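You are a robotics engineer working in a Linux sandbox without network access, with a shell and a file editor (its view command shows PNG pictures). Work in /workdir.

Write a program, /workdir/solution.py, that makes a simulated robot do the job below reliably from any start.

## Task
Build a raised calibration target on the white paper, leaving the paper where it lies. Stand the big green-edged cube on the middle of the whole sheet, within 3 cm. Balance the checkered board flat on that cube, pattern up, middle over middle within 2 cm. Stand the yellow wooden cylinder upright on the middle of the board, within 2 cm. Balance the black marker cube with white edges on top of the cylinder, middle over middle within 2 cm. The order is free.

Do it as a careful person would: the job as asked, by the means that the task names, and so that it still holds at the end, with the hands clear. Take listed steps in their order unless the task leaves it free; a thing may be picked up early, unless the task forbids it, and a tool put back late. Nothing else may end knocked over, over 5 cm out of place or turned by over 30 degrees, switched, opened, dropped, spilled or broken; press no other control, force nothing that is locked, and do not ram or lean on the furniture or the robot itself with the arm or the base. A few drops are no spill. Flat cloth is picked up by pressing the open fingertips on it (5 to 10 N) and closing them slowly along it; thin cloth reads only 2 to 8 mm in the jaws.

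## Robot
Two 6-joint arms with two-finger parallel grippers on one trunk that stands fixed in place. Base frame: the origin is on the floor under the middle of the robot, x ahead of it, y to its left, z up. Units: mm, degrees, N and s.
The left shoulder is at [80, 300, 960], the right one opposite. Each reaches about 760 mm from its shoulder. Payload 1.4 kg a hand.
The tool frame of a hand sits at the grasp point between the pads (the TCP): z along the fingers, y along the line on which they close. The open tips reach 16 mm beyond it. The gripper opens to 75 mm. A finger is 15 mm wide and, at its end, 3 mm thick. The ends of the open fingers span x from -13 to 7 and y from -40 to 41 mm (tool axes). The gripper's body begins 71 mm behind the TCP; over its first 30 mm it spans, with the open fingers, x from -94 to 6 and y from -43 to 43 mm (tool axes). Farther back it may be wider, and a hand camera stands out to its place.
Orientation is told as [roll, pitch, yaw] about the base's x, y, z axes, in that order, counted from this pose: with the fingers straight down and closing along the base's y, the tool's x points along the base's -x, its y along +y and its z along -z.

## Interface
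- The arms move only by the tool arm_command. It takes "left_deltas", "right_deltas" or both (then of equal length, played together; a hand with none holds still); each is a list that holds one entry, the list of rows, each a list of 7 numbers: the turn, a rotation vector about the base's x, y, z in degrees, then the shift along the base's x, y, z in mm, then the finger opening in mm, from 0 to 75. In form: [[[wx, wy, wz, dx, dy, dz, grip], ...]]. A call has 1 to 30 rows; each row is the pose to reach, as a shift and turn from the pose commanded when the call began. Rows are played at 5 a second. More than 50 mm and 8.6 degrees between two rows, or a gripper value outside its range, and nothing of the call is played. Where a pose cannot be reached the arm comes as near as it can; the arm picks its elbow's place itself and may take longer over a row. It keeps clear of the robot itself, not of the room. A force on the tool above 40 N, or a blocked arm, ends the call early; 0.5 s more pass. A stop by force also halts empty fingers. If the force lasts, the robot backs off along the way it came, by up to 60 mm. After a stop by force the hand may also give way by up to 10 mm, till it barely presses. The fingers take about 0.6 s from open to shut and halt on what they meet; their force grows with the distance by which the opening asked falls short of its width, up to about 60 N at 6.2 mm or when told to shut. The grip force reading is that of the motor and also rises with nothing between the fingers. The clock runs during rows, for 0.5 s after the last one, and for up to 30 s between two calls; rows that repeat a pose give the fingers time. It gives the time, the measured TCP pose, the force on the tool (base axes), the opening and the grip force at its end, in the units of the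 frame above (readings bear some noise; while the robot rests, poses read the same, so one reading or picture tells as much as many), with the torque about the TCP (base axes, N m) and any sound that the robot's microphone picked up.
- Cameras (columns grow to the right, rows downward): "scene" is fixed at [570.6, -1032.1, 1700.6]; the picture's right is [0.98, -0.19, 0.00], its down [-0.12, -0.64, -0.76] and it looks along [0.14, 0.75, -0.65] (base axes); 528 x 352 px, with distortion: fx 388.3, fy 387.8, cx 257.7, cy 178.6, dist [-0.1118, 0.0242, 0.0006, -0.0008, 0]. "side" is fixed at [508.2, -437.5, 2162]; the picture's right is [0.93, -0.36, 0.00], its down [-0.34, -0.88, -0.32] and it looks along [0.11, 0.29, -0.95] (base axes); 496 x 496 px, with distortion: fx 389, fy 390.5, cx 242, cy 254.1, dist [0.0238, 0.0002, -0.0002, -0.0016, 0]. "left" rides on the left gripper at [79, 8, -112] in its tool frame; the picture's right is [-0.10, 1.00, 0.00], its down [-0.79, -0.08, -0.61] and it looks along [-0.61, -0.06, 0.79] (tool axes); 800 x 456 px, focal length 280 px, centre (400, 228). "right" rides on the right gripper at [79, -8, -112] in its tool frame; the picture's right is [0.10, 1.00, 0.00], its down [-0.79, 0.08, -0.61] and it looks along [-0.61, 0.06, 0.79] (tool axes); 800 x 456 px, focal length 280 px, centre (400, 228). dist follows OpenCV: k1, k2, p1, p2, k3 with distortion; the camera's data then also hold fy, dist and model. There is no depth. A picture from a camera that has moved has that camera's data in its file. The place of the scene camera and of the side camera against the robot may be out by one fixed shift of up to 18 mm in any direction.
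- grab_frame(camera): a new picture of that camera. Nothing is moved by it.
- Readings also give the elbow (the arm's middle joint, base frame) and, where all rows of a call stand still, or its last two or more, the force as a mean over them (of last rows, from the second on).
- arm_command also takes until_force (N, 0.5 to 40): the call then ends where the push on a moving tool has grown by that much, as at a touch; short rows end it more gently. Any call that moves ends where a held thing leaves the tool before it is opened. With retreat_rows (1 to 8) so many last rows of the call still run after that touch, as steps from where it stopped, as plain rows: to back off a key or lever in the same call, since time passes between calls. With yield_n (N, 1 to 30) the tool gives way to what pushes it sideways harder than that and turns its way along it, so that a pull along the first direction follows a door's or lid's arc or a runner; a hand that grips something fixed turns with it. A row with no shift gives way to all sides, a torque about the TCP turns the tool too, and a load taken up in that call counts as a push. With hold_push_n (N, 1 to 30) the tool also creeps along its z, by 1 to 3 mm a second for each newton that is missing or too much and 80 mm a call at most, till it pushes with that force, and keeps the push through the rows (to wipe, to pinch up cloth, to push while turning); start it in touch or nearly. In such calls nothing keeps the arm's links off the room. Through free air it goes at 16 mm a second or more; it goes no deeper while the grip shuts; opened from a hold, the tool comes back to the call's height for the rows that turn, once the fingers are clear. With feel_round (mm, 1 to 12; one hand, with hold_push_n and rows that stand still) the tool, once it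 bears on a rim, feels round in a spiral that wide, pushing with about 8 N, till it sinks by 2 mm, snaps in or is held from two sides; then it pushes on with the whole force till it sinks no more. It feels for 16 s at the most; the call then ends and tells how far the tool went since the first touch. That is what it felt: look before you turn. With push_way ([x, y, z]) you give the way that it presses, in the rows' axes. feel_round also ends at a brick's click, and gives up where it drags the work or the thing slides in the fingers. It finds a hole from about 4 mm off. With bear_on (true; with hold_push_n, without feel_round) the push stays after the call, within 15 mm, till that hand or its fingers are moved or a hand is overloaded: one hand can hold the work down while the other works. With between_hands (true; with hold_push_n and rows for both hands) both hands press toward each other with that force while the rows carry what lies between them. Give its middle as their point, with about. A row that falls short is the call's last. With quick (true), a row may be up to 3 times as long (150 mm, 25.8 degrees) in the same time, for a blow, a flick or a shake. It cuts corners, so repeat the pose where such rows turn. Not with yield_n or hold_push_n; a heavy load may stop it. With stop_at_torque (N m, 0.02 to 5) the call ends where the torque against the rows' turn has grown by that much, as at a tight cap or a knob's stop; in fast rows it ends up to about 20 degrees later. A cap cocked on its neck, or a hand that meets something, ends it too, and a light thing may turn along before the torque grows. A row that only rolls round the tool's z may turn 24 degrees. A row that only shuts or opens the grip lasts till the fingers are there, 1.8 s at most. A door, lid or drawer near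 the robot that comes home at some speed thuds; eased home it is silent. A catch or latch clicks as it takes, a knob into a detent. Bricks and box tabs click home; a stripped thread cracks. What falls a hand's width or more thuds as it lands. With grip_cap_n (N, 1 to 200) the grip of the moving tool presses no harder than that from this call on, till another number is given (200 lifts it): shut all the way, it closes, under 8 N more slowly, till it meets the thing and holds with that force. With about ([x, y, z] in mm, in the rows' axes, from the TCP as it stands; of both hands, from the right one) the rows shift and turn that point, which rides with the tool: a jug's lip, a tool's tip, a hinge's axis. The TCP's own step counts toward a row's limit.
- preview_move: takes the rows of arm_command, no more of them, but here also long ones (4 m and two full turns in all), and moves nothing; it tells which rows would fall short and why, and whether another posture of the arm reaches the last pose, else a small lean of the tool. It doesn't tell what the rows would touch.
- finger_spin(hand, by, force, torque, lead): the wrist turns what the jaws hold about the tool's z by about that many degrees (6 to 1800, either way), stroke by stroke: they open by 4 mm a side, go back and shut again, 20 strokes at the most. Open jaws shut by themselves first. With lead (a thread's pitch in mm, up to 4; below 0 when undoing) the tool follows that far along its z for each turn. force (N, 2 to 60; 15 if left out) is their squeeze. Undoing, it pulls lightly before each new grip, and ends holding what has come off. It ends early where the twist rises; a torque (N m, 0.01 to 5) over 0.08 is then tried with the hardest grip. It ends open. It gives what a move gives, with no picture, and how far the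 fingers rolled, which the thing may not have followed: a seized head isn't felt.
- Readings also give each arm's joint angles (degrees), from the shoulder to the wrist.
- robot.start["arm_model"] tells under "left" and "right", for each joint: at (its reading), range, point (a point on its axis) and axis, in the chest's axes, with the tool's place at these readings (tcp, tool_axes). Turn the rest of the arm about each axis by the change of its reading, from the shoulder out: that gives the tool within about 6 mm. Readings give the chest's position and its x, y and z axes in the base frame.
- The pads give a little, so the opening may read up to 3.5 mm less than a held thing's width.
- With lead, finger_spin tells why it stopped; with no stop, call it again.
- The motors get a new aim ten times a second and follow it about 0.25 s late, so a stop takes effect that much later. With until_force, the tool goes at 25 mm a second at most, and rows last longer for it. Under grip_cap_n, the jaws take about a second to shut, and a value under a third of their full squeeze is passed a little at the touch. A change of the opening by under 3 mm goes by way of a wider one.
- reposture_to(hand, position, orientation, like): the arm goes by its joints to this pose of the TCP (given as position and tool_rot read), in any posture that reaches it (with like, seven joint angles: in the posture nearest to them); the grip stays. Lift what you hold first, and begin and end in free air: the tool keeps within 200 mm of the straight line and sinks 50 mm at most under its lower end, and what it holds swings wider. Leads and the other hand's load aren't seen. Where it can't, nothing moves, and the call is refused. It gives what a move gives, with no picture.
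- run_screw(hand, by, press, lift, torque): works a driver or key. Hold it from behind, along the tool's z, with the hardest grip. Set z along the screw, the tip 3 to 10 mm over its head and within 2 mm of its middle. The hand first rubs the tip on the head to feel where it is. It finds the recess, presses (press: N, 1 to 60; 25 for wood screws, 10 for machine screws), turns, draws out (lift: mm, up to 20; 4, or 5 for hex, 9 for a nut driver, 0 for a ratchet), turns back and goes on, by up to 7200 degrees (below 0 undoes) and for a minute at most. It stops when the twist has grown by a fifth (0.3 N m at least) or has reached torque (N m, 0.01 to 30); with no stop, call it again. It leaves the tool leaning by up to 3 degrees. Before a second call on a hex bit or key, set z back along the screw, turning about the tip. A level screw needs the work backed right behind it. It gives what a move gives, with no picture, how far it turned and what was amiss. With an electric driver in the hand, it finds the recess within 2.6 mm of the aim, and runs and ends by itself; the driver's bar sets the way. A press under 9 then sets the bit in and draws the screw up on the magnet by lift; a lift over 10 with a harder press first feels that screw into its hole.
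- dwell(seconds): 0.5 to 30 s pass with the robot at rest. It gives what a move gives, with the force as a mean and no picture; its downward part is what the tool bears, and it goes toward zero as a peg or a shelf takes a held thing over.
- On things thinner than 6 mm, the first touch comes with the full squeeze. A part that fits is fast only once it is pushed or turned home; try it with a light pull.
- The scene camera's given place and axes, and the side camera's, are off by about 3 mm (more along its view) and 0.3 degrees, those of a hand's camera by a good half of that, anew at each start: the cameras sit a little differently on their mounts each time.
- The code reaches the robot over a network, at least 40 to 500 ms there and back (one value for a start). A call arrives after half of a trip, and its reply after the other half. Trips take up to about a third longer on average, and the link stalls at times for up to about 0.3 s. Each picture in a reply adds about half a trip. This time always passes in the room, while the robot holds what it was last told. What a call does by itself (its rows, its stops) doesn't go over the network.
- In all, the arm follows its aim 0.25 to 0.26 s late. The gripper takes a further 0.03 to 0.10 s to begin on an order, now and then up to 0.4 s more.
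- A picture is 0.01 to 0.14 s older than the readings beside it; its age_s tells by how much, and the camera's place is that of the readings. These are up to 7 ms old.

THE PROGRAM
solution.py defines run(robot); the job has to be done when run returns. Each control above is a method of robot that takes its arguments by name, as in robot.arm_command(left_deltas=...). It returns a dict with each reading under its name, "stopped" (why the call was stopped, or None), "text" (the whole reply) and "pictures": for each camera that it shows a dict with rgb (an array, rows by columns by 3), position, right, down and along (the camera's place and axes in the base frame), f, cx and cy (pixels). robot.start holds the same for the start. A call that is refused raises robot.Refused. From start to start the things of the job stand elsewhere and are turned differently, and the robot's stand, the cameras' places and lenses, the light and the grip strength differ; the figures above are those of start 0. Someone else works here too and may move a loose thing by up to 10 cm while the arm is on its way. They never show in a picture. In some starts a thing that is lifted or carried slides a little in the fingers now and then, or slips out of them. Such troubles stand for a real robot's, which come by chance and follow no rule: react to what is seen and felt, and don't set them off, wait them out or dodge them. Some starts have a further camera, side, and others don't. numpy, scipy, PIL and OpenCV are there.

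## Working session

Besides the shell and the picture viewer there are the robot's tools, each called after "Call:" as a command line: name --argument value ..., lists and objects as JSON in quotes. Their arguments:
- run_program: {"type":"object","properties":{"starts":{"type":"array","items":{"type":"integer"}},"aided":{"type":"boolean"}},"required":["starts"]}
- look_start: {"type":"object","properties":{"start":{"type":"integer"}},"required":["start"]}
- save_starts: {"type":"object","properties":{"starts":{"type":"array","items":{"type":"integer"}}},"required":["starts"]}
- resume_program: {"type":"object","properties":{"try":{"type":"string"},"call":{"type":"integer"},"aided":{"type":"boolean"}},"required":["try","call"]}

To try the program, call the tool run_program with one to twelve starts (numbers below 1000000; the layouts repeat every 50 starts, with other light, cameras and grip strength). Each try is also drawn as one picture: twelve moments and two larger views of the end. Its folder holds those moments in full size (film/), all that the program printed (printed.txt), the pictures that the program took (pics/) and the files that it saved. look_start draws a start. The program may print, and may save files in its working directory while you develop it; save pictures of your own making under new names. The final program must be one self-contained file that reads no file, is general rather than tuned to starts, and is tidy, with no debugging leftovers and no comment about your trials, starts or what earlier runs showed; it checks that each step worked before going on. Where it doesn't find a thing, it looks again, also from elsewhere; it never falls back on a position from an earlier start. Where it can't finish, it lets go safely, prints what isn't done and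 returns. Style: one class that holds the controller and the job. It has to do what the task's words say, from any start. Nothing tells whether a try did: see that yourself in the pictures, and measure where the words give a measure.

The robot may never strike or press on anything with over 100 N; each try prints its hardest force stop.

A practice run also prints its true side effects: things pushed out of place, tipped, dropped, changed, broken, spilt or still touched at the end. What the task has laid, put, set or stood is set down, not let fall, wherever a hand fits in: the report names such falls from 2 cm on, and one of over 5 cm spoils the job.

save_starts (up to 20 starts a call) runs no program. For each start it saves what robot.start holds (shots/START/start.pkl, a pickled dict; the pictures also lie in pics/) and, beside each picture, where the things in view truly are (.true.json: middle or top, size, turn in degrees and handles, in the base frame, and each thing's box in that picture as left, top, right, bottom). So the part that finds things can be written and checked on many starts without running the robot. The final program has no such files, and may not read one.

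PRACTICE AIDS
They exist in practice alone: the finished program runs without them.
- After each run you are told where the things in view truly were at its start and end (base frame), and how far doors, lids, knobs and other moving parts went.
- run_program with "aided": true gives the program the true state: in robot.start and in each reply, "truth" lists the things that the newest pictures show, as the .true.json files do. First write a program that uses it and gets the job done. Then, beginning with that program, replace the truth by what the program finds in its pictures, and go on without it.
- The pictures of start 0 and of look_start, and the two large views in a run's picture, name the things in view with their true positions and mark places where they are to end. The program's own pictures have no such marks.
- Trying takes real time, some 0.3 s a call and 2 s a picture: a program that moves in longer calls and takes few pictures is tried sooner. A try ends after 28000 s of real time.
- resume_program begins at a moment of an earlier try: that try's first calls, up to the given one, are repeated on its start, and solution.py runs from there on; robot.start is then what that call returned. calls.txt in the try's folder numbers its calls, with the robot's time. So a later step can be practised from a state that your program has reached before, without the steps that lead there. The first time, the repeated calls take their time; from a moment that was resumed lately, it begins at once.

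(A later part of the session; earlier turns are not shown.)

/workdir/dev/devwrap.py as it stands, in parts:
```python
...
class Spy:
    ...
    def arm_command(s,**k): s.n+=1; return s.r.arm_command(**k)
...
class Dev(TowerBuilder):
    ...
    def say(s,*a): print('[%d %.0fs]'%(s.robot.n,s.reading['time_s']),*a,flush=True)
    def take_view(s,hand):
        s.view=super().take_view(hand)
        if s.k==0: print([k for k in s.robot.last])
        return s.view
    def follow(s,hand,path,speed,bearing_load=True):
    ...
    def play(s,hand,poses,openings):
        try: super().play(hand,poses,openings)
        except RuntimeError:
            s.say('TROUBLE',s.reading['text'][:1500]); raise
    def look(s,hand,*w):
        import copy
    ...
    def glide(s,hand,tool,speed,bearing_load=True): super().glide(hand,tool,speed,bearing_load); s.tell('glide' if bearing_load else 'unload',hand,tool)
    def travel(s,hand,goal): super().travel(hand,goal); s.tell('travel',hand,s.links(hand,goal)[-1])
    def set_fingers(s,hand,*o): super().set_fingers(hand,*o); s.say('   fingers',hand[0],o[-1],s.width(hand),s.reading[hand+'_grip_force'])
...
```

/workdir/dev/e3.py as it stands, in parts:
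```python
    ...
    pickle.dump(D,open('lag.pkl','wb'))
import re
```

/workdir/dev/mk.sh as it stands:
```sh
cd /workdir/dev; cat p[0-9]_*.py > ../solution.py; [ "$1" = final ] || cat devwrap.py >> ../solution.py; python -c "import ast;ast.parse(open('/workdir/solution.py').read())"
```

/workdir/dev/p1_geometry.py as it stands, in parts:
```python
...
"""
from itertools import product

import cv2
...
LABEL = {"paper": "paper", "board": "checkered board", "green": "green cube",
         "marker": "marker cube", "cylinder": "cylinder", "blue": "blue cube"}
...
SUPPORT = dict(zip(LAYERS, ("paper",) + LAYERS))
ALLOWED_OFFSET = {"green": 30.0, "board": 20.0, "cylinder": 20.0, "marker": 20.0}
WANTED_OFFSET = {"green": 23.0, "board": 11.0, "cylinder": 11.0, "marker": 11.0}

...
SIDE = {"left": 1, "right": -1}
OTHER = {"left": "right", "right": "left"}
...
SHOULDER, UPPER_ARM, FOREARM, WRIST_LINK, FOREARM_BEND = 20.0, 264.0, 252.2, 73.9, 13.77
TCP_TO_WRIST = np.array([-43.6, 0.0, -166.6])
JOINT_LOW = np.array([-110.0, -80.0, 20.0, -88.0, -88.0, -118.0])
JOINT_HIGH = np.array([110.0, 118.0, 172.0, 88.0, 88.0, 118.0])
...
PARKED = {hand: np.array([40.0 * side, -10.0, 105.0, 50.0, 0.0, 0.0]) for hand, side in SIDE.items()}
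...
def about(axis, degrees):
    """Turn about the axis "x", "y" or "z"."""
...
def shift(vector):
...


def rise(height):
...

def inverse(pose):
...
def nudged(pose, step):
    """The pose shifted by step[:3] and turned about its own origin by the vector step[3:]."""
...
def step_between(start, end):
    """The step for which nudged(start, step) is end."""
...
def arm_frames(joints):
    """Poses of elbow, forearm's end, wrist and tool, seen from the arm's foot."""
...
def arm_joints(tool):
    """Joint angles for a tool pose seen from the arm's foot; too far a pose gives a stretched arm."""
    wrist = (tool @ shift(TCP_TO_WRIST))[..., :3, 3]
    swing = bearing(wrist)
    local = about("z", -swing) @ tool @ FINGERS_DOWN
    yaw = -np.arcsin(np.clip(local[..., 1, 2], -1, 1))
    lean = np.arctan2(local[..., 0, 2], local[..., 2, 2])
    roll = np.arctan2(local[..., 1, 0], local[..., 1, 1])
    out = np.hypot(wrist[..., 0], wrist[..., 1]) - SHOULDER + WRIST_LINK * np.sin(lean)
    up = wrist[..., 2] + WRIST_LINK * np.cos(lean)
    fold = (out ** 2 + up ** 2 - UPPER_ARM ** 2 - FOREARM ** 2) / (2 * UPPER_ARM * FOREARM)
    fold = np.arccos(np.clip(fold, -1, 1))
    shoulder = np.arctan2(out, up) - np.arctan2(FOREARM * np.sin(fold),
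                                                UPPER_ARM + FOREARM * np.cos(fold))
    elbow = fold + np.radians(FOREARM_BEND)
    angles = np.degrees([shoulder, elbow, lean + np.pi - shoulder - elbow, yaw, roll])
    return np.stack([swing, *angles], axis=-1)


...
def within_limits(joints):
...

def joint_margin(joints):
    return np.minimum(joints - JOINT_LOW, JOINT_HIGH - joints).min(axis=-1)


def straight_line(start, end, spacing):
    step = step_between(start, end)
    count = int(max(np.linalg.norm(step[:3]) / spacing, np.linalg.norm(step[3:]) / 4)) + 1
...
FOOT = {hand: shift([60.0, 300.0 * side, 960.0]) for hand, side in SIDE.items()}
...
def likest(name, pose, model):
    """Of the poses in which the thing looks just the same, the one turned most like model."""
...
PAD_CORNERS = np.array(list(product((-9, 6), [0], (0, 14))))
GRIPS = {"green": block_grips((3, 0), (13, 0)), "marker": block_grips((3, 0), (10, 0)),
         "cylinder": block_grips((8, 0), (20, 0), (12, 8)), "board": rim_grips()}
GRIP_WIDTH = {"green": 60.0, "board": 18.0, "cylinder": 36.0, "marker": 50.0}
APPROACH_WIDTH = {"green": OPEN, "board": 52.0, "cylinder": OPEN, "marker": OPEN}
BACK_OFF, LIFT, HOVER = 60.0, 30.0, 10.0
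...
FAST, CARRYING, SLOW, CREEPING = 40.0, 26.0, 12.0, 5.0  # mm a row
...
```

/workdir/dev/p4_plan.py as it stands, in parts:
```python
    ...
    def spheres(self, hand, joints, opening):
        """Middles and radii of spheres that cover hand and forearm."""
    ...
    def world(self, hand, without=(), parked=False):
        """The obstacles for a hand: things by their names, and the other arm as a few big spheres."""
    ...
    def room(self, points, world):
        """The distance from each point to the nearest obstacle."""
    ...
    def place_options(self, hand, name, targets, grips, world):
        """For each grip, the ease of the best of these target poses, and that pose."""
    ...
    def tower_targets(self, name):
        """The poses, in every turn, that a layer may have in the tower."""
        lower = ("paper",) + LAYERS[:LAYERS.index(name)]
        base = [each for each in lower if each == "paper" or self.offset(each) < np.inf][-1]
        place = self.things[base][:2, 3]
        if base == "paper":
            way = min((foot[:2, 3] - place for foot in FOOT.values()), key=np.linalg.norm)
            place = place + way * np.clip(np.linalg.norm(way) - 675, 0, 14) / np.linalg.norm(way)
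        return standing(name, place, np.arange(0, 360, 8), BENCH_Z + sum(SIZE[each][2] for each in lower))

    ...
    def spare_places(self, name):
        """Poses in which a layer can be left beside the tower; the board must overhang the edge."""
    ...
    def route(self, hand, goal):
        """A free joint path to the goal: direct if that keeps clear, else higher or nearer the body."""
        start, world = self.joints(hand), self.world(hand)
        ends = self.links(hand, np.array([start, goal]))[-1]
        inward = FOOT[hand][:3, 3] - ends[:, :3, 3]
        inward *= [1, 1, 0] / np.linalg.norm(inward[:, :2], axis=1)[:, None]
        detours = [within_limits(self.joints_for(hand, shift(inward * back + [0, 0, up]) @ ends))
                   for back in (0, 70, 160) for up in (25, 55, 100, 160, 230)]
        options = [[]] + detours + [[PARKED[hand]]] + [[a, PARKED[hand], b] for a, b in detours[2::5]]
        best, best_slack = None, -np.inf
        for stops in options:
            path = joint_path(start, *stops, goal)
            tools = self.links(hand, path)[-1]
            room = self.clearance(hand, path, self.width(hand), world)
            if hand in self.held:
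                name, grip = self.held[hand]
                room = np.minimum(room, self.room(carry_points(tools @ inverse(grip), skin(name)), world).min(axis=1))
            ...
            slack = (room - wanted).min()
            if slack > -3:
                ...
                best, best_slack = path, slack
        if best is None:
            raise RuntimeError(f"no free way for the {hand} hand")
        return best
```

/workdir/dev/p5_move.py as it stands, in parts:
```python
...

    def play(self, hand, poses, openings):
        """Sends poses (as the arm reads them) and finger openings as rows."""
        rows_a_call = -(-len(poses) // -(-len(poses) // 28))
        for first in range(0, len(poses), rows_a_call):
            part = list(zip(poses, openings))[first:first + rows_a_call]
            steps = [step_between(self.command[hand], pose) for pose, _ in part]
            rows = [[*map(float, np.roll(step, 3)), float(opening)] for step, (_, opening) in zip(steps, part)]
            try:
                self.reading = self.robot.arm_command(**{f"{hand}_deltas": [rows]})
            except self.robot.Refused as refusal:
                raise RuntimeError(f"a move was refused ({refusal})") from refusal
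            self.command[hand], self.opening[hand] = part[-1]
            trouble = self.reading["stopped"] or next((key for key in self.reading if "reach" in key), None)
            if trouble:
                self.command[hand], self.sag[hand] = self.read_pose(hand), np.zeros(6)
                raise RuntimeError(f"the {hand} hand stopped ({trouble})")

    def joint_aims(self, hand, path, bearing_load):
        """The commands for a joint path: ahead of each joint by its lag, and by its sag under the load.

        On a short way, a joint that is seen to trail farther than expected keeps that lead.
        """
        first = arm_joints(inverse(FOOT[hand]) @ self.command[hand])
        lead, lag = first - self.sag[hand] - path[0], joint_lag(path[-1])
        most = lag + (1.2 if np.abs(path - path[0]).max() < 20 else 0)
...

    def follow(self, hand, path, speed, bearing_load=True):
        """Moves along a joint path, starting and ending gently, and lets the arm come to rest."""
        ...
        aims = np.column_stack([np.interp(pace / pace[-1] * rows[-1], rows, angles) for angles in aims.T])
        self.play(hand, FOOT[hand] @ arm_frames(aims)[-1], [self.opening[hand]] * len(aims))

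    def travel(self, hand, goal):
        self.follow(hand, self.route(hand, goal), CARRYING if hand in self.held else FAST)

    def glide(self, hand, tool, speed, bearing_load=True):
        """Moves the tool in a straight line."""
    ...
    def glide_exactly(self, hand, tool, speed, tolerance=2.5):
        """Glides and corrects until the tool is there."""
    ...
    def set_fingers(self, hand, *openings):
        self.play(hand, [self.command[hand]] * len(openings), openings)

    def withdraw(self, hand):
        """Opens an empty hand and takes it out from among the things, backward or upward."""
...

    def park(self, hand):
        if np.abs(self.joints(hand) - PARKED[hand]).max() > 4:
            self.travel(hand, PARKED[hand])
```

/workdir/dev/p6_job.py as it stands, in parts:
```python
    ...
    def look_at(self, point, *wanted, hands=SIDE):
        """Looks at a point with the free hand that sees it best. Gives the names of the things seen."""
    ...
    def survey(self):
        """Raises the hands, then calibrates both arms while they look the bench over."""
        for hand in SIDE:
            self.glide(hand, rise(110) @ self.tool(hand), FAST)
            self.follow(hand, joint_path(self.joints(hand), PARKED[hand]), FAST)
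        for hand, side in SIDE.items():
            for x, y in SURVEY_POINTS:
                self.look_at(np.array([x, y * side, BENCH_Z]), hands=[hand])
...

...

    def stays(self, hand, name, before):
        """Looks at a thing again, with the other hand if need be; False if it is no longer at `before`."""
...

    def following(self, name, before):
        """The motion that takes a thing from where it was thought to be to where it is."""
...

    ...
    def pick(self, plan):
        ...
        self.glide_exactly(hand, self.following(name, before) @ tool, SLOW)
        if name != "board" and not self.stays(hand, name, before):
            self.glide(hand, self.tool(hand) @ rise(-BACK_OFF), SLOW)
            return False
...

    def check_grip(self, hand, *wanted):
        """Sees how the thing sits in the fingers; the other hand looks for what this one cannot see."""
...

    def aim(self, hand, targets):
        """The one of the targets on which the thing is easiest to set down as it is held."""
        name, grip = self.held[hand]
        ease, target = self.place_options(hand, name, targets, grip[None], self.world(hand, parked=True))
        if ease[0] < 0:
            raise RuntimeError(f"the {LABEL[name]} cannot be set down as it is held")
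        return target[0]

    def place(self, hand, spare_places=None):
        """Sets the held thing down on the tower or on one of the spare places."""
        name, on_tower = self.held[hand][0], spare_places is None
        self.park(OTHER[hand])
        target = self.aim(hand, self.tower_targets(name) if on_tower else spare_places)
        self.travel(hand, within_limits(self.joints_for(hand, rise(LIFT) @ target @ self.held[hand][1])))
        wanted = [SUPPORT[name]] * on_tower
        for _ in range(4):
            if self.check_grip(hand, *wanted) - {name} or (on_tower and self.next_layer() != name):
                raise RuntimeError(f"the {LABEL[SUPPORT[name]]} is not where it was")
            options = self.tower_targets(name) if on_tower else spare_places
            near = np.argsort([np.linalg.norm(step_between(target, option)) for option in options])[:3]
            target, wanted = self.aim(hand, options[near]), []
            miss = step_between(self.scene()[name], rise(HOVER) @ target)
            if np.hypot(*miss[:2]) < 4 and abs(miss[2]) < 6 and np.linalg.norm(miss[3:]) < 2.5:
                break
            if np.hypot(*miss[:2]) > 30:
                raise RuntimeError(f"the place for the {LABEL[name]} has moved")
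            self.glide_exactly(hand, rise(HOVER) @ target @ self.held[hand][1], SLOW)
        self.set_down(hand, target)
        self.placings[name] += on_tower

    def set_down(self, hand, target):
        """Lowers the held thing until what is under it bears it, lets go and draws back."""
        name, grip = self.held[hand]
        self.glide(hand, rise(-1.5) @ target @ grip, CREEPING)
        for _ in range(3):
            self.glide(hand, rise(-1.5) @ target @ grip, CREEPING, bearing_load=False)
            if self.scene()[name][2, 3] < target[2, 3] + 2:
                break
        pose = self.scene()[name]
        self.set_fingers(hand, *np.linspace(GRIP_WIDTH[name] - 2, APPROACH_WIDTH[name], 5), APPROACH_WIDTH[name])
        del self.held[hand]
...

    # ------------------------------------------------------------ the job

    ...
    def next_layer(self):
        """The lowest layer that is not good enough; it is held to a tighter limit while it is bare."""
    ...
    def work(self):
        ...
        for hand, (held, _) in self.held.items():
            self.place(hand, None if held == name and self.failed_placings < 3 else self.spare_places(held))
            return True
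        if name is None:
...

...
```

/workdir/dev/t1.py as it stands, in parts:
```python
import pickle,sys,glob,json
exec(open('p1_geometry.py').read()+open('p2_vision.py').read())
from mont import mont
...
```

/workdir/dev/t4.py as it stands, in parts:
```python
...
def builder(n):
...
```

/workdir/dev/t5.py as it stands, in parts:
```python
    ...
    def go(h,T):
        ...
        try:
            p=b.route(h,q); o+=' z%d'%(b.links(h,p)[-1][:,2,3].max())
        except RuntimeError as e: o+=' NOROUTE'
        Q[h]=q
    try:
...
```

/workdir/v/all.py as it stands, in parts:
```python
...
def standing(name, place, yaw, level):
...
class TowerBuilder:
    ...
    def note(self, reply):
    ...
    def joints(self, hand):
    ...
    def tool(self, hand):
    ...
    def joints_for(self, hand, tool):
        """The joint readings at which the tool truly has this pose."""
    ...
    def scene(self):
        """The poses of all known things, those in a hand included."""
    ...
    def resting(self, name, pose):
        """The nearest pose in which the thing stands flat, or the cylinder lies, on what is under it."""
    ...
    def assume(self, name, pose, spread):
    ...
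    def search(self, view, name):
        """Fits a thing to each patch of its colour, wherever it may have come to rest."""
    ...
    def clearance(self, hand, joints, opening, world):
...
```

```bash
cd /workdir/dev; python - <<'E'
import re
def sub(f,a,b,c=1):
    s=open(f).read(); assert s.count(a)>=1,(f,a); open(f,'w').write(s.replace(a,b) if c==0 else s.replace(a,b,c))
f='p1_geometry.py'
sub(f,'from itertools import product\n','import re\nfrom itertools import product\n')
sub(f,"fold = np.arccos(np.clip(fold, -1, 1))","fold = np.arccos(np.clip(fold, -1, np.cos(np.radians(LEAST_FOLD))))")
sub(f,"TCP_TO_WRIST = ","LEAST_FOLD = 10.0  # The elbow is never straightened further.\nTCP_TO_WRIST = ")
sub(f,'''def joint_margin(joints):
    return np.minimum(joints - JOINT_LOW, JOINT_HIGH - joints).min(axis=-1)
''','''def joint_margin(joints):
    """The least way that a joint has left; for the elbow, 3 mm of spare reach count as a degree."""
    fold = np.radians(joints[..., 2] - FOREARM_BEND)
    spare_reach = (UPPER_ARM + FOREARM) * (1 - np.cos(fold / 2))
    return np.minimum(np.minimum(joints - JOINT_LOW, JOINT_HIGH - joints).min(axis=-1), spare_reach / 3 - 1)
''')
f='p4_plan.py'
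sub(f,'''        """A free joint path to the goal: direct if that keeps clear, else higher or nearer the body."""''','''        """A free joint path to the goal, or None: direct if that keeps clear, else higher or nearer the body."""''')
sub(f,'''        if best is None:
            raise RuntimeError(f"no free way for the {hand} hand")
''','')
f='p5_move.py'
s=open(f).read()
a=s.index('    def play('); b=s.index('    def joint_aims')
s=s[:a]+'''    def play(self, hand, poses, openings):
        """Sends poses (as the arm reads them) and finger openings as rows; False if one falls short."""
        rows = list(zip(poses, openings))
        for indices in np.array_split(range(len(rows)), len(rows) // 29 + 1):
            part = [rows[index] for index in indices]
            deltas = [[*map(float, np.roll(step_between(self.command[hand], pose), 3)), float(opening)]
                      for pose, opening in part]
            try:
                self.note(self.robot.arm_command(**{f"{hand}_deltas": [deltas]}))
            except self.robot.Refused as refusal:
                raise RuntimeError(f"a move was refused ({refusal})") from refusal
            short = re.search(r"out of reach.*?row (\\d+).*?short by ([\\d.]+) mm", self.reading["text"])
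            self.command[hand], self.opening[hand] = part[min(int(short[1]), len(part)) - 1 if short else -1]
            if self.reading["stopped"]:
                self.command[hand], self.sag[hand] = self.measured[hand], np.zeros(6)
                raise RuntimeError(f"the {hand} hand {self.reading['stopped']}")
            if short:
                # The robot counts on from the measured turn, and from the measured place if that fell short.
                missed = (self.command[hand] - self.measured[hand])[:3, 3]
                self.command[hand] = shift(missed * (float(short[2]) == 0)) @ self.measured[hand]
                return False
        return True

'''+s[b:]
s=s.replace('''        self.play(hand, FOOT[hand] @ arm_frames(aims)[-1], [self.opening[hand]] * len(aims))
''','''        if not self.play(hand, FOOT[hand] @ arm_frames(aims)[-1], [self.opening[hand]] * len(aims)):
            raise RuntimeError(f"the {hand} hand fell short")
''')
s=s.replace('''    def travel(self, hand, goal):
        self.follow(hand, self.route(hand, goal), CARRYING if hand in self.held else FAST)
''','''    def travel(self, hand, goal, may_clear=True):
        """Goes through free air; the other hand makes way if it has to."""
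        path = self.route(hand, goal)
        if path is None and may_clear and OTHER[hand] not in self.held:
            self.travel(OTHER[hand], PARKED[OTHER[hand]], may_clear=False)
            path = self.route(hand, goal)
        if path is None:
            raise RuntimeError(f"no free way for the {hand} hand")
        self.follow(hand, path, CARRYING if hand in self.held else FAST)
''')
s=s.replace('''        self.play(hand, [self.command[hand]] * len(openings), openings)
''','''        if not any(self.play(hand, [self.command[hand]] * len(openings), openings) for _ in range(3)):
            raise RuntimeError(f"the {hand} fingers did not finish")
''')
s=s.replace('''    def park(self, hand):
        if np.abs(self.joints(hand) - PARKED[hand]).max() > 4:
            self.travel(hand, PARKED[hand])
''','''    def park(self, hand):
        """Takes a hand aside. A wide miss there means that the robot counts from another commanded pose."""
        if np.abs(self.joints(hand) - PARKED[hand]).max() > 4:
            self.travel(hand, PARKED[hand])
            miss = step_between(FOOT[hand] @ arm_frames(PARKED[hand])[-1], self.measured[hand])
            if hand not in self.held and (np.linalg.norm(miss[:3]) > 6 or np.linalg.norm(miss[3:]) > 1.6):
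                self.command[hand] = nudged(self.command[hand], miss)
''')
open(f,'w').write(s)
f='p6_job.py'
s=open(f).read()
a=s.index('    def stays('); b=s.index('    def following')
s=s[:a]+'''    def has_moved(self, name, before):
        step = step_between(before, likest(name, self.things[name], before))
        return np.linalg.norm(step[:3]) > 8 or np.linalg.norm(step[3:]) > 6

    def stays(self, hand, name, before):
        """Looks at a thing again, with the other hand if need be; False if it is no longer at `before`."""
        if name not in self.look(hand, name):
            if name not in self.look_at(before[:3, 3], name, hands=[OTHER[hand]]):
                self.doubted.add(name)
                raise RuntimeError(f"the {LABEL[name]} is not where it was")
            self.park(OTHER[hand])
        return not self.has_moved(name, before)

'''+s[b:]
s=s.replace('''        if name != "board" and not self.stays(hand, name, before):
''','''        if name in self.look(hand) and self.has_moved(name, before):
''')
a=s.index('    def aim('); b=s.index('    # ------------------------------------------------------------ the job')
s=s[:a]+'''    def aim(self, hand, targets):
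        """The target on which the thing is easiest to set down as it is held, a little aslant if need be."""
        name, grip = self.held[hand]
        leaning = grip @ about("y", [0] if name == "board" else [0, -4, 4])
        ease, poses = self.place_options(hand, name, targets, leaning, self.world(hand, parked=True))
        best = 0 if ease[0] > 0.2 else ease.argmax()
        return poses[best] @ leaning[best] @ inverse(grip) if ease[best] > 0 else None

    def place(self, hand, spare_places=None):
        """Sets the held thing down on the tower or on one of the spare places."""
        name, on_tower = self.held[hand][0], spare_places is None
        wanted, target = [SUPPORT[name]] * on_tower, None
        self.park(OTHER[hand])
        for turn in range(5):
            options = self.tower_targets(name) if on_tower else spare_places
            if turn:
                options = options[[np.argmin([np.linalg.norm(step_between(target, each)) for each in options])]]
            target = self.aim(hand, options)
            if target is None:
                raise RuntimeError(f"the {LABEL[name]} cannot be set down as it is held")
            miss = step_between(self.scene()[name], rise(HOVER) @ target)
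            if turn > 1 and np.hypot(*miss[:2]) < 5 and np.linalg.norm(miss[3:]) < 3 or turn == 4:
                break
            if not turn:
                self.travel(hand, within_limits(self.joints_for(hand, rise(LIFT) @ target @ self.held[hand][1])))
            elif np.hypot(*miss[:2]) < 30:
                self.glide_exactly(hand, rise(HOVER) @ target @ self.held[hand][1], SLOW, 4)
            else:
                raise RuntimeError(f"the place for the {LABEL[name]} has moved")
            missing = self.check_grip(hand, *([] if turn else wanted))
            if missing - {name} or (on_tower and self.next_layer() != name):
                self.doubted.update(wanted)
                raise RuntimeError(f"the {LABEL[SUPPORT[name]]} is not where it was")
        self.set_down(hand, target)
        self.placings[name] += on_tower

    def set_down(self, hand, target):
        """Lowers the held thing, lets what is under it take its weight, lets go and draws back."""
        name, grip = self.held[hand]
        self.glide(hand, rise(-1.5) @ target @ grip, CREEPING)
        self.glide(hand, self.tool(hand), CREEPING, bearing_load=False)
        if self.scene()[name][2, 3] > target[2, 3] + 5:
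            self.glide(hand, target @ grip, CREEPING, bearing_load=False)
        pose = self.scene()[name]
        self.set_fingers(hand, *np.linspace(GRIP_WIDTH[name] - 2, APPROACH_WIDTH[name], 5), APPROACH_WIDTH[name])
        del self.held[hand]
        self.assume(name, self.resting(name, pose), [4, 4, 0.4, 0.25, 0.25, 4])
        self.doubted.add(name)
        self.failed_placings = 0
        self.glide(hand, self.tool(hand) @ rise(-BACK_OFF), SLOW)
        self.look(hand)

'''+s[b:]
s=s.replace('''            self.place(hand, None if held == name and self.failed_placings < 3 else self.spare_places(held))
''','''            due = held == name and self.failed_placings < 3 and self.aim(hand, self.tower_targets(held)) is not None
            self.place(hand, None if due else self.spare_places(held))
''')
s=s.replace('''        for hand in SIDE:
            if hand not in self.held:
                self.withdraw(hand)

    def attempt''','''        for step, hand in product((self.withdraw, self.park), SIDE):
            if hand not in self.held:
                self.attempt(step, hand)

    def attempt''')
open(f,'w').write(s)
f='devwrap.py'
sub(f,'''        try: super().play(hand,poses,openings)
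        except RuntimeError:
            s.say('TROUBLE',s.reading['text'][:1500]); raise
''','''        ok=super().play(hand,poses,openings)
        if not ok: s.say('SHORT',[l for l in s.reading['text'].split('\\n') if 'reach' in l])
        return ok
''')
sub(f,"def travel(s,hand,goal): super().travel(hand,goal);","def travel(s,hand,goal,may_clear=True): super().travel(hand,goal,may_clear);")
sub(f,"        if s.k==0: print([k for k in s.robot.last])\n","")
sub('t5.py',"p=b.route(h,q); o+=","p=b.route(h,q)\n            if p is None: raise RuntimeError\n            o+=")
E
sh mk.sh; time python t5.py | cut -c1-260
```

```text
0  | gre 1.06 l p52 h4 z1061 z949 | pull 1.04 r p25 z1036 | boa 0.93 l p75 h-60 z1091 z1059 | cyl 1.04 r p64 h-40 z1061 z1048 | mar 1.05 l p68 h-5 z1091 z1121 0.8s
1  | gre 1.06 l p56 h-42 z1036 z933 | pull 1.04 r p18 z1036 | boa 0.99 l p83 h-75 z1061 z1014 | cyl 1.05 r p56 h0 z1036 z1065 | mar 1.05 r p68 h11 z1040 z1121 0.6s
2  | gre 1.06 l p52 h10 z1061 z938 | pull 1.04 r p18 z1036 | boa 0.99 l p83 h-75 z1091 z1014 | cyl 1.04 r p64 h31 z1036 z1078 | mar 1.05 l p68 h11 z1091 z1156 0.6s
3  | gre 1.06 l p52 h29 z1061 z923 | pull 1.04 r p21 z1036 | boa 0.99 l p83 h-75 z1091 z1014 | cyl 1.04 r p64 h0 z1061 z1078 | mar 1.05 l p68 h-11 z1091 z1121 0.6s
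4  | gre 1.06 l p52 h43 z1061 z948 | pull 1.04 r p10 z1036 | boa 0.99 l p83 h-75 z1091 z1014 | cyl 1.04 r p64 h56 z1036 z1078 | mar* 1.06 l p32 h-43 z1036 z925 ->[469.   5.] | mar 1.05 l p68 h0 z1000 z1156 1.9s
5  | gre 1.06 l p48 h-71 z1036 z948 | pull 1.04 r p10 z1036 | boa 0.91 l p76 h-90 z1091 z984 | cyl 0.70 r p64 h7 z1036 z1078 | mar 1.05 r p56 h0 z1044 z1121 1.7s
6  | gre 1.06 l p56 h-18 z1036 z973 | pull 1.04 r p12 z1061 | boa 0.99 l p83 h-75 z1036 z1014 | cyl 1.05 r p56 h8 z1036 z1036 | mar 1.05 l p68 h-23 z1061 z1091 0.5s
7  | mar* 1.04 l p40 h50 z1061 z943 ->[569.  50.] | gre 1.03 l p59 h-29 z988 z938 | pull 1.04 r p40 z1038 | boa 0.95 l p83 h-60 z1091 z1014 | cyl* 0.27 r p68 h24 z1036 z951 ->[569. -85.] | cyl 1.10 l p76 h0 z1091 z1066 | mar 1.06 l p79 h0 z1051 z1163 2.1s
8  | gre 1.06 l p52 h-43 z1036 z928 | pull 1.04 r p18 z1036 | boa 0.99 l p83 h-75 z1091 z1014 | cyl 1.04 r p64 h0 z1036 z1078 | mar 1.05 r p68 h40 z1044 z1119 0.6s
9  | gre 1.06 l p52 h-6 z1036 z927 | pull 1.04 r p10 z1036 | boa 0.99 l p83 h-75 z1091 z1014 | cyl 1.04 r p64 h48 z1036 z1048 | mar 1.05 l p68 h12 z1091 z1121 0.6s
10  | gre 1.06 l p48 h-38 z1036 z937 | pull 1.04 r p21 z1036 | boa 0.88 l p69 h-75 z1061 z1014 | cyl 1.04 r p64 h0 z1036 z1048 | mar 1.05 r p56 h-21 z1044 z1121 0.5s
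11  | gre 1.06 l p52 h-65 z1036 z948 | pull 1.04 r p46 z1039 | boa 0.99 l p83 h-75 z1061 z1014 | cyl 1.04 r p64 h15 z1036 z1078 | mar 1.05 l p68 h-26 z1091 z1121 0.6s
12  | gre 1.06 l p52 h-40 z1036 z939 | pull 1.04 r p10 z1036 | boa 0.99 l p83 h-75 z1061 z1014 | cyl 1.04 r p64 h48 z1036 z1078 | mar 1.05 l p68 h-9 z1091 z1156 0.5s
13  | gre 1.06 l p48 h-91 z1036 z978 | pull 1.04 r p12 z1036 | boa 0.99 l p83 h-90 z1061 z1014 | cyl 1.10 r p52 h-32 z1061 z1036 | mar 1.05 r p56 h-9 z1043 z1121 0.6s
14  | gre 1.06 l p52 h11 z1061 z933 | pull 1.04 r p30 z1037 | boa 0.93 l p75 h-60 z1061 z1014 | cyl 1.04 r p64 h-48 z1061 z1111 | mar 1.05 l p68 h5 z1091 z1121 0.6s
15  | gre 1.06 l p52 h-9 z1036 z937 | pull 1.04 r p21 z1037 | boa 0.99 l p83 h-75 z1061 z1014 | cyl 1.04 r p64 h-32 z1061 z1078 | mar 1.05 l p68 h26 z1091 z1156 0.6s
16  | gre* 1.06 l p32 h20 z1036 z923 ->[469. 140.] | gre 1.06 r p48 h17 z1061 z978 | pull 1.04 r p12 z958 | boa 0.99 l p83 h-75 z1091 z984 | cyl 1.07 r p56 h0 z1036 z1066 | mar 1.05 r p64 h-14 z1070 z1121 1.4s
17  | gre 0.99 r p59 h83 z1061 z990 | pull 1.04 r p12 z958 | boa 0.99 l p83 h-75 z1036 z1014 | cyl 1.07 r p56 h-55 z1061 z1066 | mar 1.05 r p64 h-7 z1040 z1121 0.5s
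18  | gre 0.91 l p59 h43 z1061 z959 | pull 1.04 r p30 z1037 | boa 0.99 l p83 h-75 z1061 z1014 | cyl 1.07 r p56 h8 z1036 z1066 | mar 0.91 r p59 h29 z1040 z1124 0.5s
19  | gre* 0.16 l p32 h-15 z1036 z923 ->[569. 140.] | gre 0.16 r p59 h18 z1061 z977 | pull 1.04 r p37 z956 | boa 0.93 l p76 h-45 z1091 z1014 | cyl* 1.04 r p64 h0 z1036 z955 ->[ 569. -265.] | cyl 1.09 r p76 h0 z941 z1066 | mar 1.07 r p84 h19 z1051 z1121 3.1s
20  | gre 1.06 l p48 h-31 z1036 z936 | pull 1.04 r p12 z1036 | boa 0.88 l p69 h-45 z1061 z1014 | cyl 0.76 r p64 h15 z1036 z1044 | mar 1.05 l p64 h-29 z1061 z1121 0.7s
21  | gre 1.06 l p36 h-17 z1036 z928 | pull 1.04 r p10 z1036 | boa 0.97 l p83 h-90 z1061 z984 | cyl 1.05 r p59 h16 z1036 z1078 | mar 1.05 l p52 h13 z1061 z1119 0.6s
22  | gre 1.06 l p44 h2 z1061 z950 | pull 1.04 r p10 z1036 | boa 0.99 l p83 h-75 z1061 z1014 | cyl* 1.09 r p44 h16 z1036 z939 ->[ 469. -130.] | cyl 1.10 l p56 h-23 z1061 z1036 | mar 1.05 l p59 h-6 z1040 z1121 2.4s
23  | gre 1.06 l p52 h-57 z1036 z923 | pull 1.04 r p15 z1036 | boa 0.99 l p83 h-75 z1036 z1014 | cyl 1.04 r p64 h0 z1036 z1048 | mar 1.05 l p68 h-27 z1061 z1091 0.6s
24  | gre 1.04 l p56 h34 z1061 z926 | pull 1.04 r p25 z1061 | boa 0.99 l p83 h-75 z1091 z1014 | cyl 1.05 r p56 h64 z1036 z1065 | mar* 1.06 l p32 h-42 z1036 z925 ->[469.   5.] | mar 1.05 r p68 h0 z1091 z1157 2.2s
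25  | gre 1.06 l p48 h38 z1061 z923 | pull 1.04 r p30 z1037 | boa 0.99 l p83 h-75 z1091 z1014 | cyl 1.04 l p64 h-23 z1101 z1078 | mar 1.05 l p64 h2 z1044 z1121 0.8s
26  | gre 1.06 l p48 h-6 z1061 z927 | pull 1.04 r p10 z1036 | boa 0.88 l p69 h-75 z1091 z963 | cyl 1.10 r p52 h32 z1036 z1066 | mar 1.05 r p56 h18 z1043 z1121 0.6s
27  | gre 1.06 l p48 h26 z1061 z954 | pull 1.04 r p25 z1037 | boa 0.99 l p83 h-75 z1061 z1014 | cyl 1.04 l p64 h-40 z996 z1048 | mar 1.05 l p64 h-33 z1044 z1121 0.7s
28  | gre 1.06 l p52 h-28 z1036 z930 | pull 1.04 r p27 z1037 | boa 0.99 l p83 h-75 z1091 z984 | cyl 1.04 r p64 h7 z1036 z1048 | mar 1.05 l p68 h15 z1091 z1156 0.6s
29  | gre 1.06 l p52 h-1 z1061 z1011 | pull 0.93 r p34 z1038 | boa 0.99 l p83 h-75 z1061 z1014 | cyl 1.04 r p64 h-15 z1061 z1048 | mar 1.05 l p64 h-24 z1061 z1119 0.7s
real	0m29.998s
user	0m28.402s
sys	0m1.001s
```

```bash
cd /workdir/dev; cat > t6.py <<'E'
exec(open('t4.py').read().split("if __name__")[0])
P=[]
for n in range(30):
    b=builder(n); p=b.things['paper'][:2,3]; d=min(np.linalg.norm(f[:2,3]-p) for f in FOOT.values()); P.append((n,p.round(),round(d),{k:int(min(np.linalg.norm(f[:2,3]-v[:2,3]) for f in FOOT.values())) for k,v in b.things.items() if k in LAYERS}))
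for p in sorted(P,key=lambda p:-p[2])[:8]: print(p)
print(sorted([(max(v for k,v in p[3].items()),p[0]) for p in P])[-6:])
b=builder(19)
for off in (14,18,22):
    p=b.things['paper'][:2,3]; w=FOOT['right'][:2,3]-p; tg=standing('green',p+w/np.linalg.norm(w)*off,np.arange(0,360,8),860.5)
    e,t=b.place_options('right','green',tg,GRIPS['green'][0],b.world('right',('green',),parked=True)); i=e.argmax(); T=t[i]@GRIPS['green'][0][i]
    q=b.joints_for('right',np.array([T,rise(30)@T])); print(off,e[i],q[:,2],b.clearance('right',q,75,b.world('right',('green',),parked=True)),GRIPS['green'][0][i][:3,3],np.degrees(np.arccos(-T[2,2])))
E
python t6.py
```

```text
(19, array([730., -80.]), 705, {'green': 474, 'board': 508, 'cylinder': 691, 'marker': 514})
(7, array([730., 120.]), 694, {'green': 498, 'board': 525, 'cylinder': 721, 'marker': 522})
(0, array([630.,  20.]), 635, {'green': 367, 'board': 368, 'cylinder': 490, 'marker': 463})
(2, array([630.,  20.]), 635, {'green': 423, 'board': 421, 'cylinder': 605, 'marker': 509})
(3, array([630.,  20.]), 635, {'green': 474, 'board': 434, 'cylinder': 548, 'marker': 484})
(4, array([630.,  20.]), 635, {'green': 471, 'board': 380, 'cylinder': 569, 'marker': 513})
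(8, array([630.,  20.]), 635, {'green': 486, 'board': 428, 'cylinder': 670, 'marker': 478})
(9, array([630.,  20.]), 635, {'green': 525, 'board': 363, 'cylinder': 491, 'marker': 439})
[(670, 8), (675, 21), (686, 10), (691, 19), (701, 5), (721, 7)]
14 0.1636128587879701 [40.6 33.4] [ 1.9 20. ] [0. 0. 3.] 59.99999999999999
18 0.34178972009353586 [42.4 35.1] [ 4.7 28.2] [ 0.  0. 13.] 59.99999999999999
22 0.31940585814369443 [45.7 39.3] [ 3.7 27.6] [ 0.  0. 13.] 59.99999999999999
```

```bash
cd /workdir/dev; sed -i 's/"green": block_grips((3, 0), (13, 0)), "marker": block_grips((3, 0), (10, 0)),/"green": block_grips((3, 0), (13, 0), (13, 10)), "marker": block_grips((3, 0), (10, 0), (10, 7)),/; s/WANTED_OFFSET = {"green": 23.0/WANTED_OFFSET = {"green": 25.0/' p1_geometry.py; sed -i 's/ - 675, 0, 14)/ - 675, 0, 17)/' p4_plan.py; cat >> t6.py <<'E'
pts,r=b.spheres('right',q[0],75); w=b.world('right',('green',),parked=True); c=b.room(pts,w)-r; i=c.argsort()[:3]; print(i,pts[i],r[i],c[i]); print({k:v[:3,3] for k,v in b.things.items()})
E
python t6.py | tail -6; python t5.py 7 19 5 10 21
```

```text
18 0.6681243952005991 [47.9 41.7] [ 7.7 32.7] [-8.7  0.  18. ] 59.99999999999999
22 0.5985932273695811 [46.9 39.9] [ 9.7 39.7] [-8.3  0.  18.6] 56.0
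[53  4 23] [[ 562.  -137.4  905.7]
 [ 698.4  -48.3  897.8]
 [ 720.5 -125.2  897.8]] [18.   2.5  2.5] [ 9.7 35.3 35.3]
{'green': array([530., 237., 890.]), 'board': array([ 556., -188.,  869.]), 'cylinder': array([ 751., -283.,  895.]), 'marker': array([505.,  42., 885.]), 'paper': array([730. , -80. , 860.2]), 'blue': array([ 784., -450.,  880.])}
7  | gre 0.79 l p59 h-29 z1036 z950 | pull 1.04 r p40 z1038 | boa 0.95 l p83 h-60 z1061 z1014 | cyl* 0.27 r p68 h24 z1036 z948 ->[569. -40.] | cyl 1.08 l p76 h0 z1091 z1066 | mar* 1.06 l p32 h-40 z1021 z925 ->[569. 230.] | mar 1.06 l p80 h0 z1000 z1164 2.4s
19  | gre* 0.65 l p32 h-15 z1036 z924 ->[569. 140.] | gre 0.65 r p59 h35 z1036 z963 | pull 1.04 r p37 z963 | boa 0.93 l p76 h-45 z1091 z1014 | cyl* 1.04 r p64 h0 z1036 z955 ->[ 569. -265.] | cyl 1.09 r p76 h0 z941 z1066 | mar 1.07 r p84 h19 z1051 z1121 2.0s
5  | gre 1.06 l p48 h-71 z1036 z948 | pull 1.04 r p10 z1036 | boa 0.91 l p76 h-90 z1091 z984 | cyl 0.70 r p64 h7 z1036 z1078 | mar 1.05 r p56 h0 z1044 z1121 1.7s
10  | gre 1.06 l p48 h-38 z1036 z937 | pull 1.04 r p21 z1036 | boa 0.88 l p69 h-75 z1061 z1014 | cyl 1.04 r p64 h0 z1036 z1048 | mar 1.05 r p56 h-21 z1044 z1121 0.6s
21  | gre 1.06 l p36 h-17 z1036 z928 | pull 1.04 r p10 z1036 | boa 0.97 l p83 h-90 z1061 z984 | cyl 1.05 r p59 h16 z1036 z1078 | mar 1.05 l p52 h13 z1061 z1119 0.6s
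```

```bash
cd /workdir/dev; sed -i 's/block_grips((8, 0), (20, 0), (12, 8))/block_grips((8, 0), (20, 0), (22, 7))/' p1_geometry.py; python t5.py 7 19 5 20 10 21 | cut -d'|' -f1,5-
```

```text
7  | cyl* 0.58 r p68 h24 z1036 z952 ->[569. -40.] | cyl 1.08 l p76 h0 z1091 z1066 | mar* 1.06 l p32 h-40 z1021 z925 ->[569. 230.] | mar 1.06 l p80 h0 z1000 z1164 2.2s
19  | boa 0.93 l p76 h-45 z1091 z1014 | cyl* 1.04 r p64 h0 z1036 z955 ->[ 569. -265.] | cyl 1.09 r p76 h0 z941 z1066 | mar 1.07 r p84 h19 z1051 z1121 1.9s
5  | cyl 0.97 r p64 h7 z1036 z1053 | mar 1.05 r p56 h0 z1049 z1121 0.5s
20  | cyl* 1.09 r p36 h0 z1061 z937 ->[ 469. -130.] | cyl 1.10 l p59 h-15 z1091 z1066 | mar 1.05 l p64 h-29 z1036 z1121 2.5s
10  | cyl 1.04 r p64 h0 z1036 z1048 | mar 1.05 r p56 h-21 z1044 z1121 0.5s
21  | cyl 1.05 r p59 h16 z1036 z1078 | mar 1.05 l p52 h13 z1061 z1119 0.6s
```

```bash
cd /workdir/dev; sed -i 's/block_grips((8, 0), (20, 0), (22, 7))/block_grips((8, 0), (20, 0), (12, 8), (22, 7))/' p1_geometry.py; python t5.py 7 20 | cut -d'|' -f1,5-; sh mk.sh
```

```text
7  | cyl* 0.58 r p68 h24 z1036 z952 ->[569. -40.] | cyl 1.08 l p76 h0 z1091 z1066 | mar* 1.06 l p32 h-40 z1021 z925 ->[569. 230.] | mar 1.06 l p80 h0 z1000 z1164 2.4s
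20  | cyl 0.76 r p64 h15 z1036 z1044 | mar 1.05 l p64 h-29 z1061 z1121 0.8s
```

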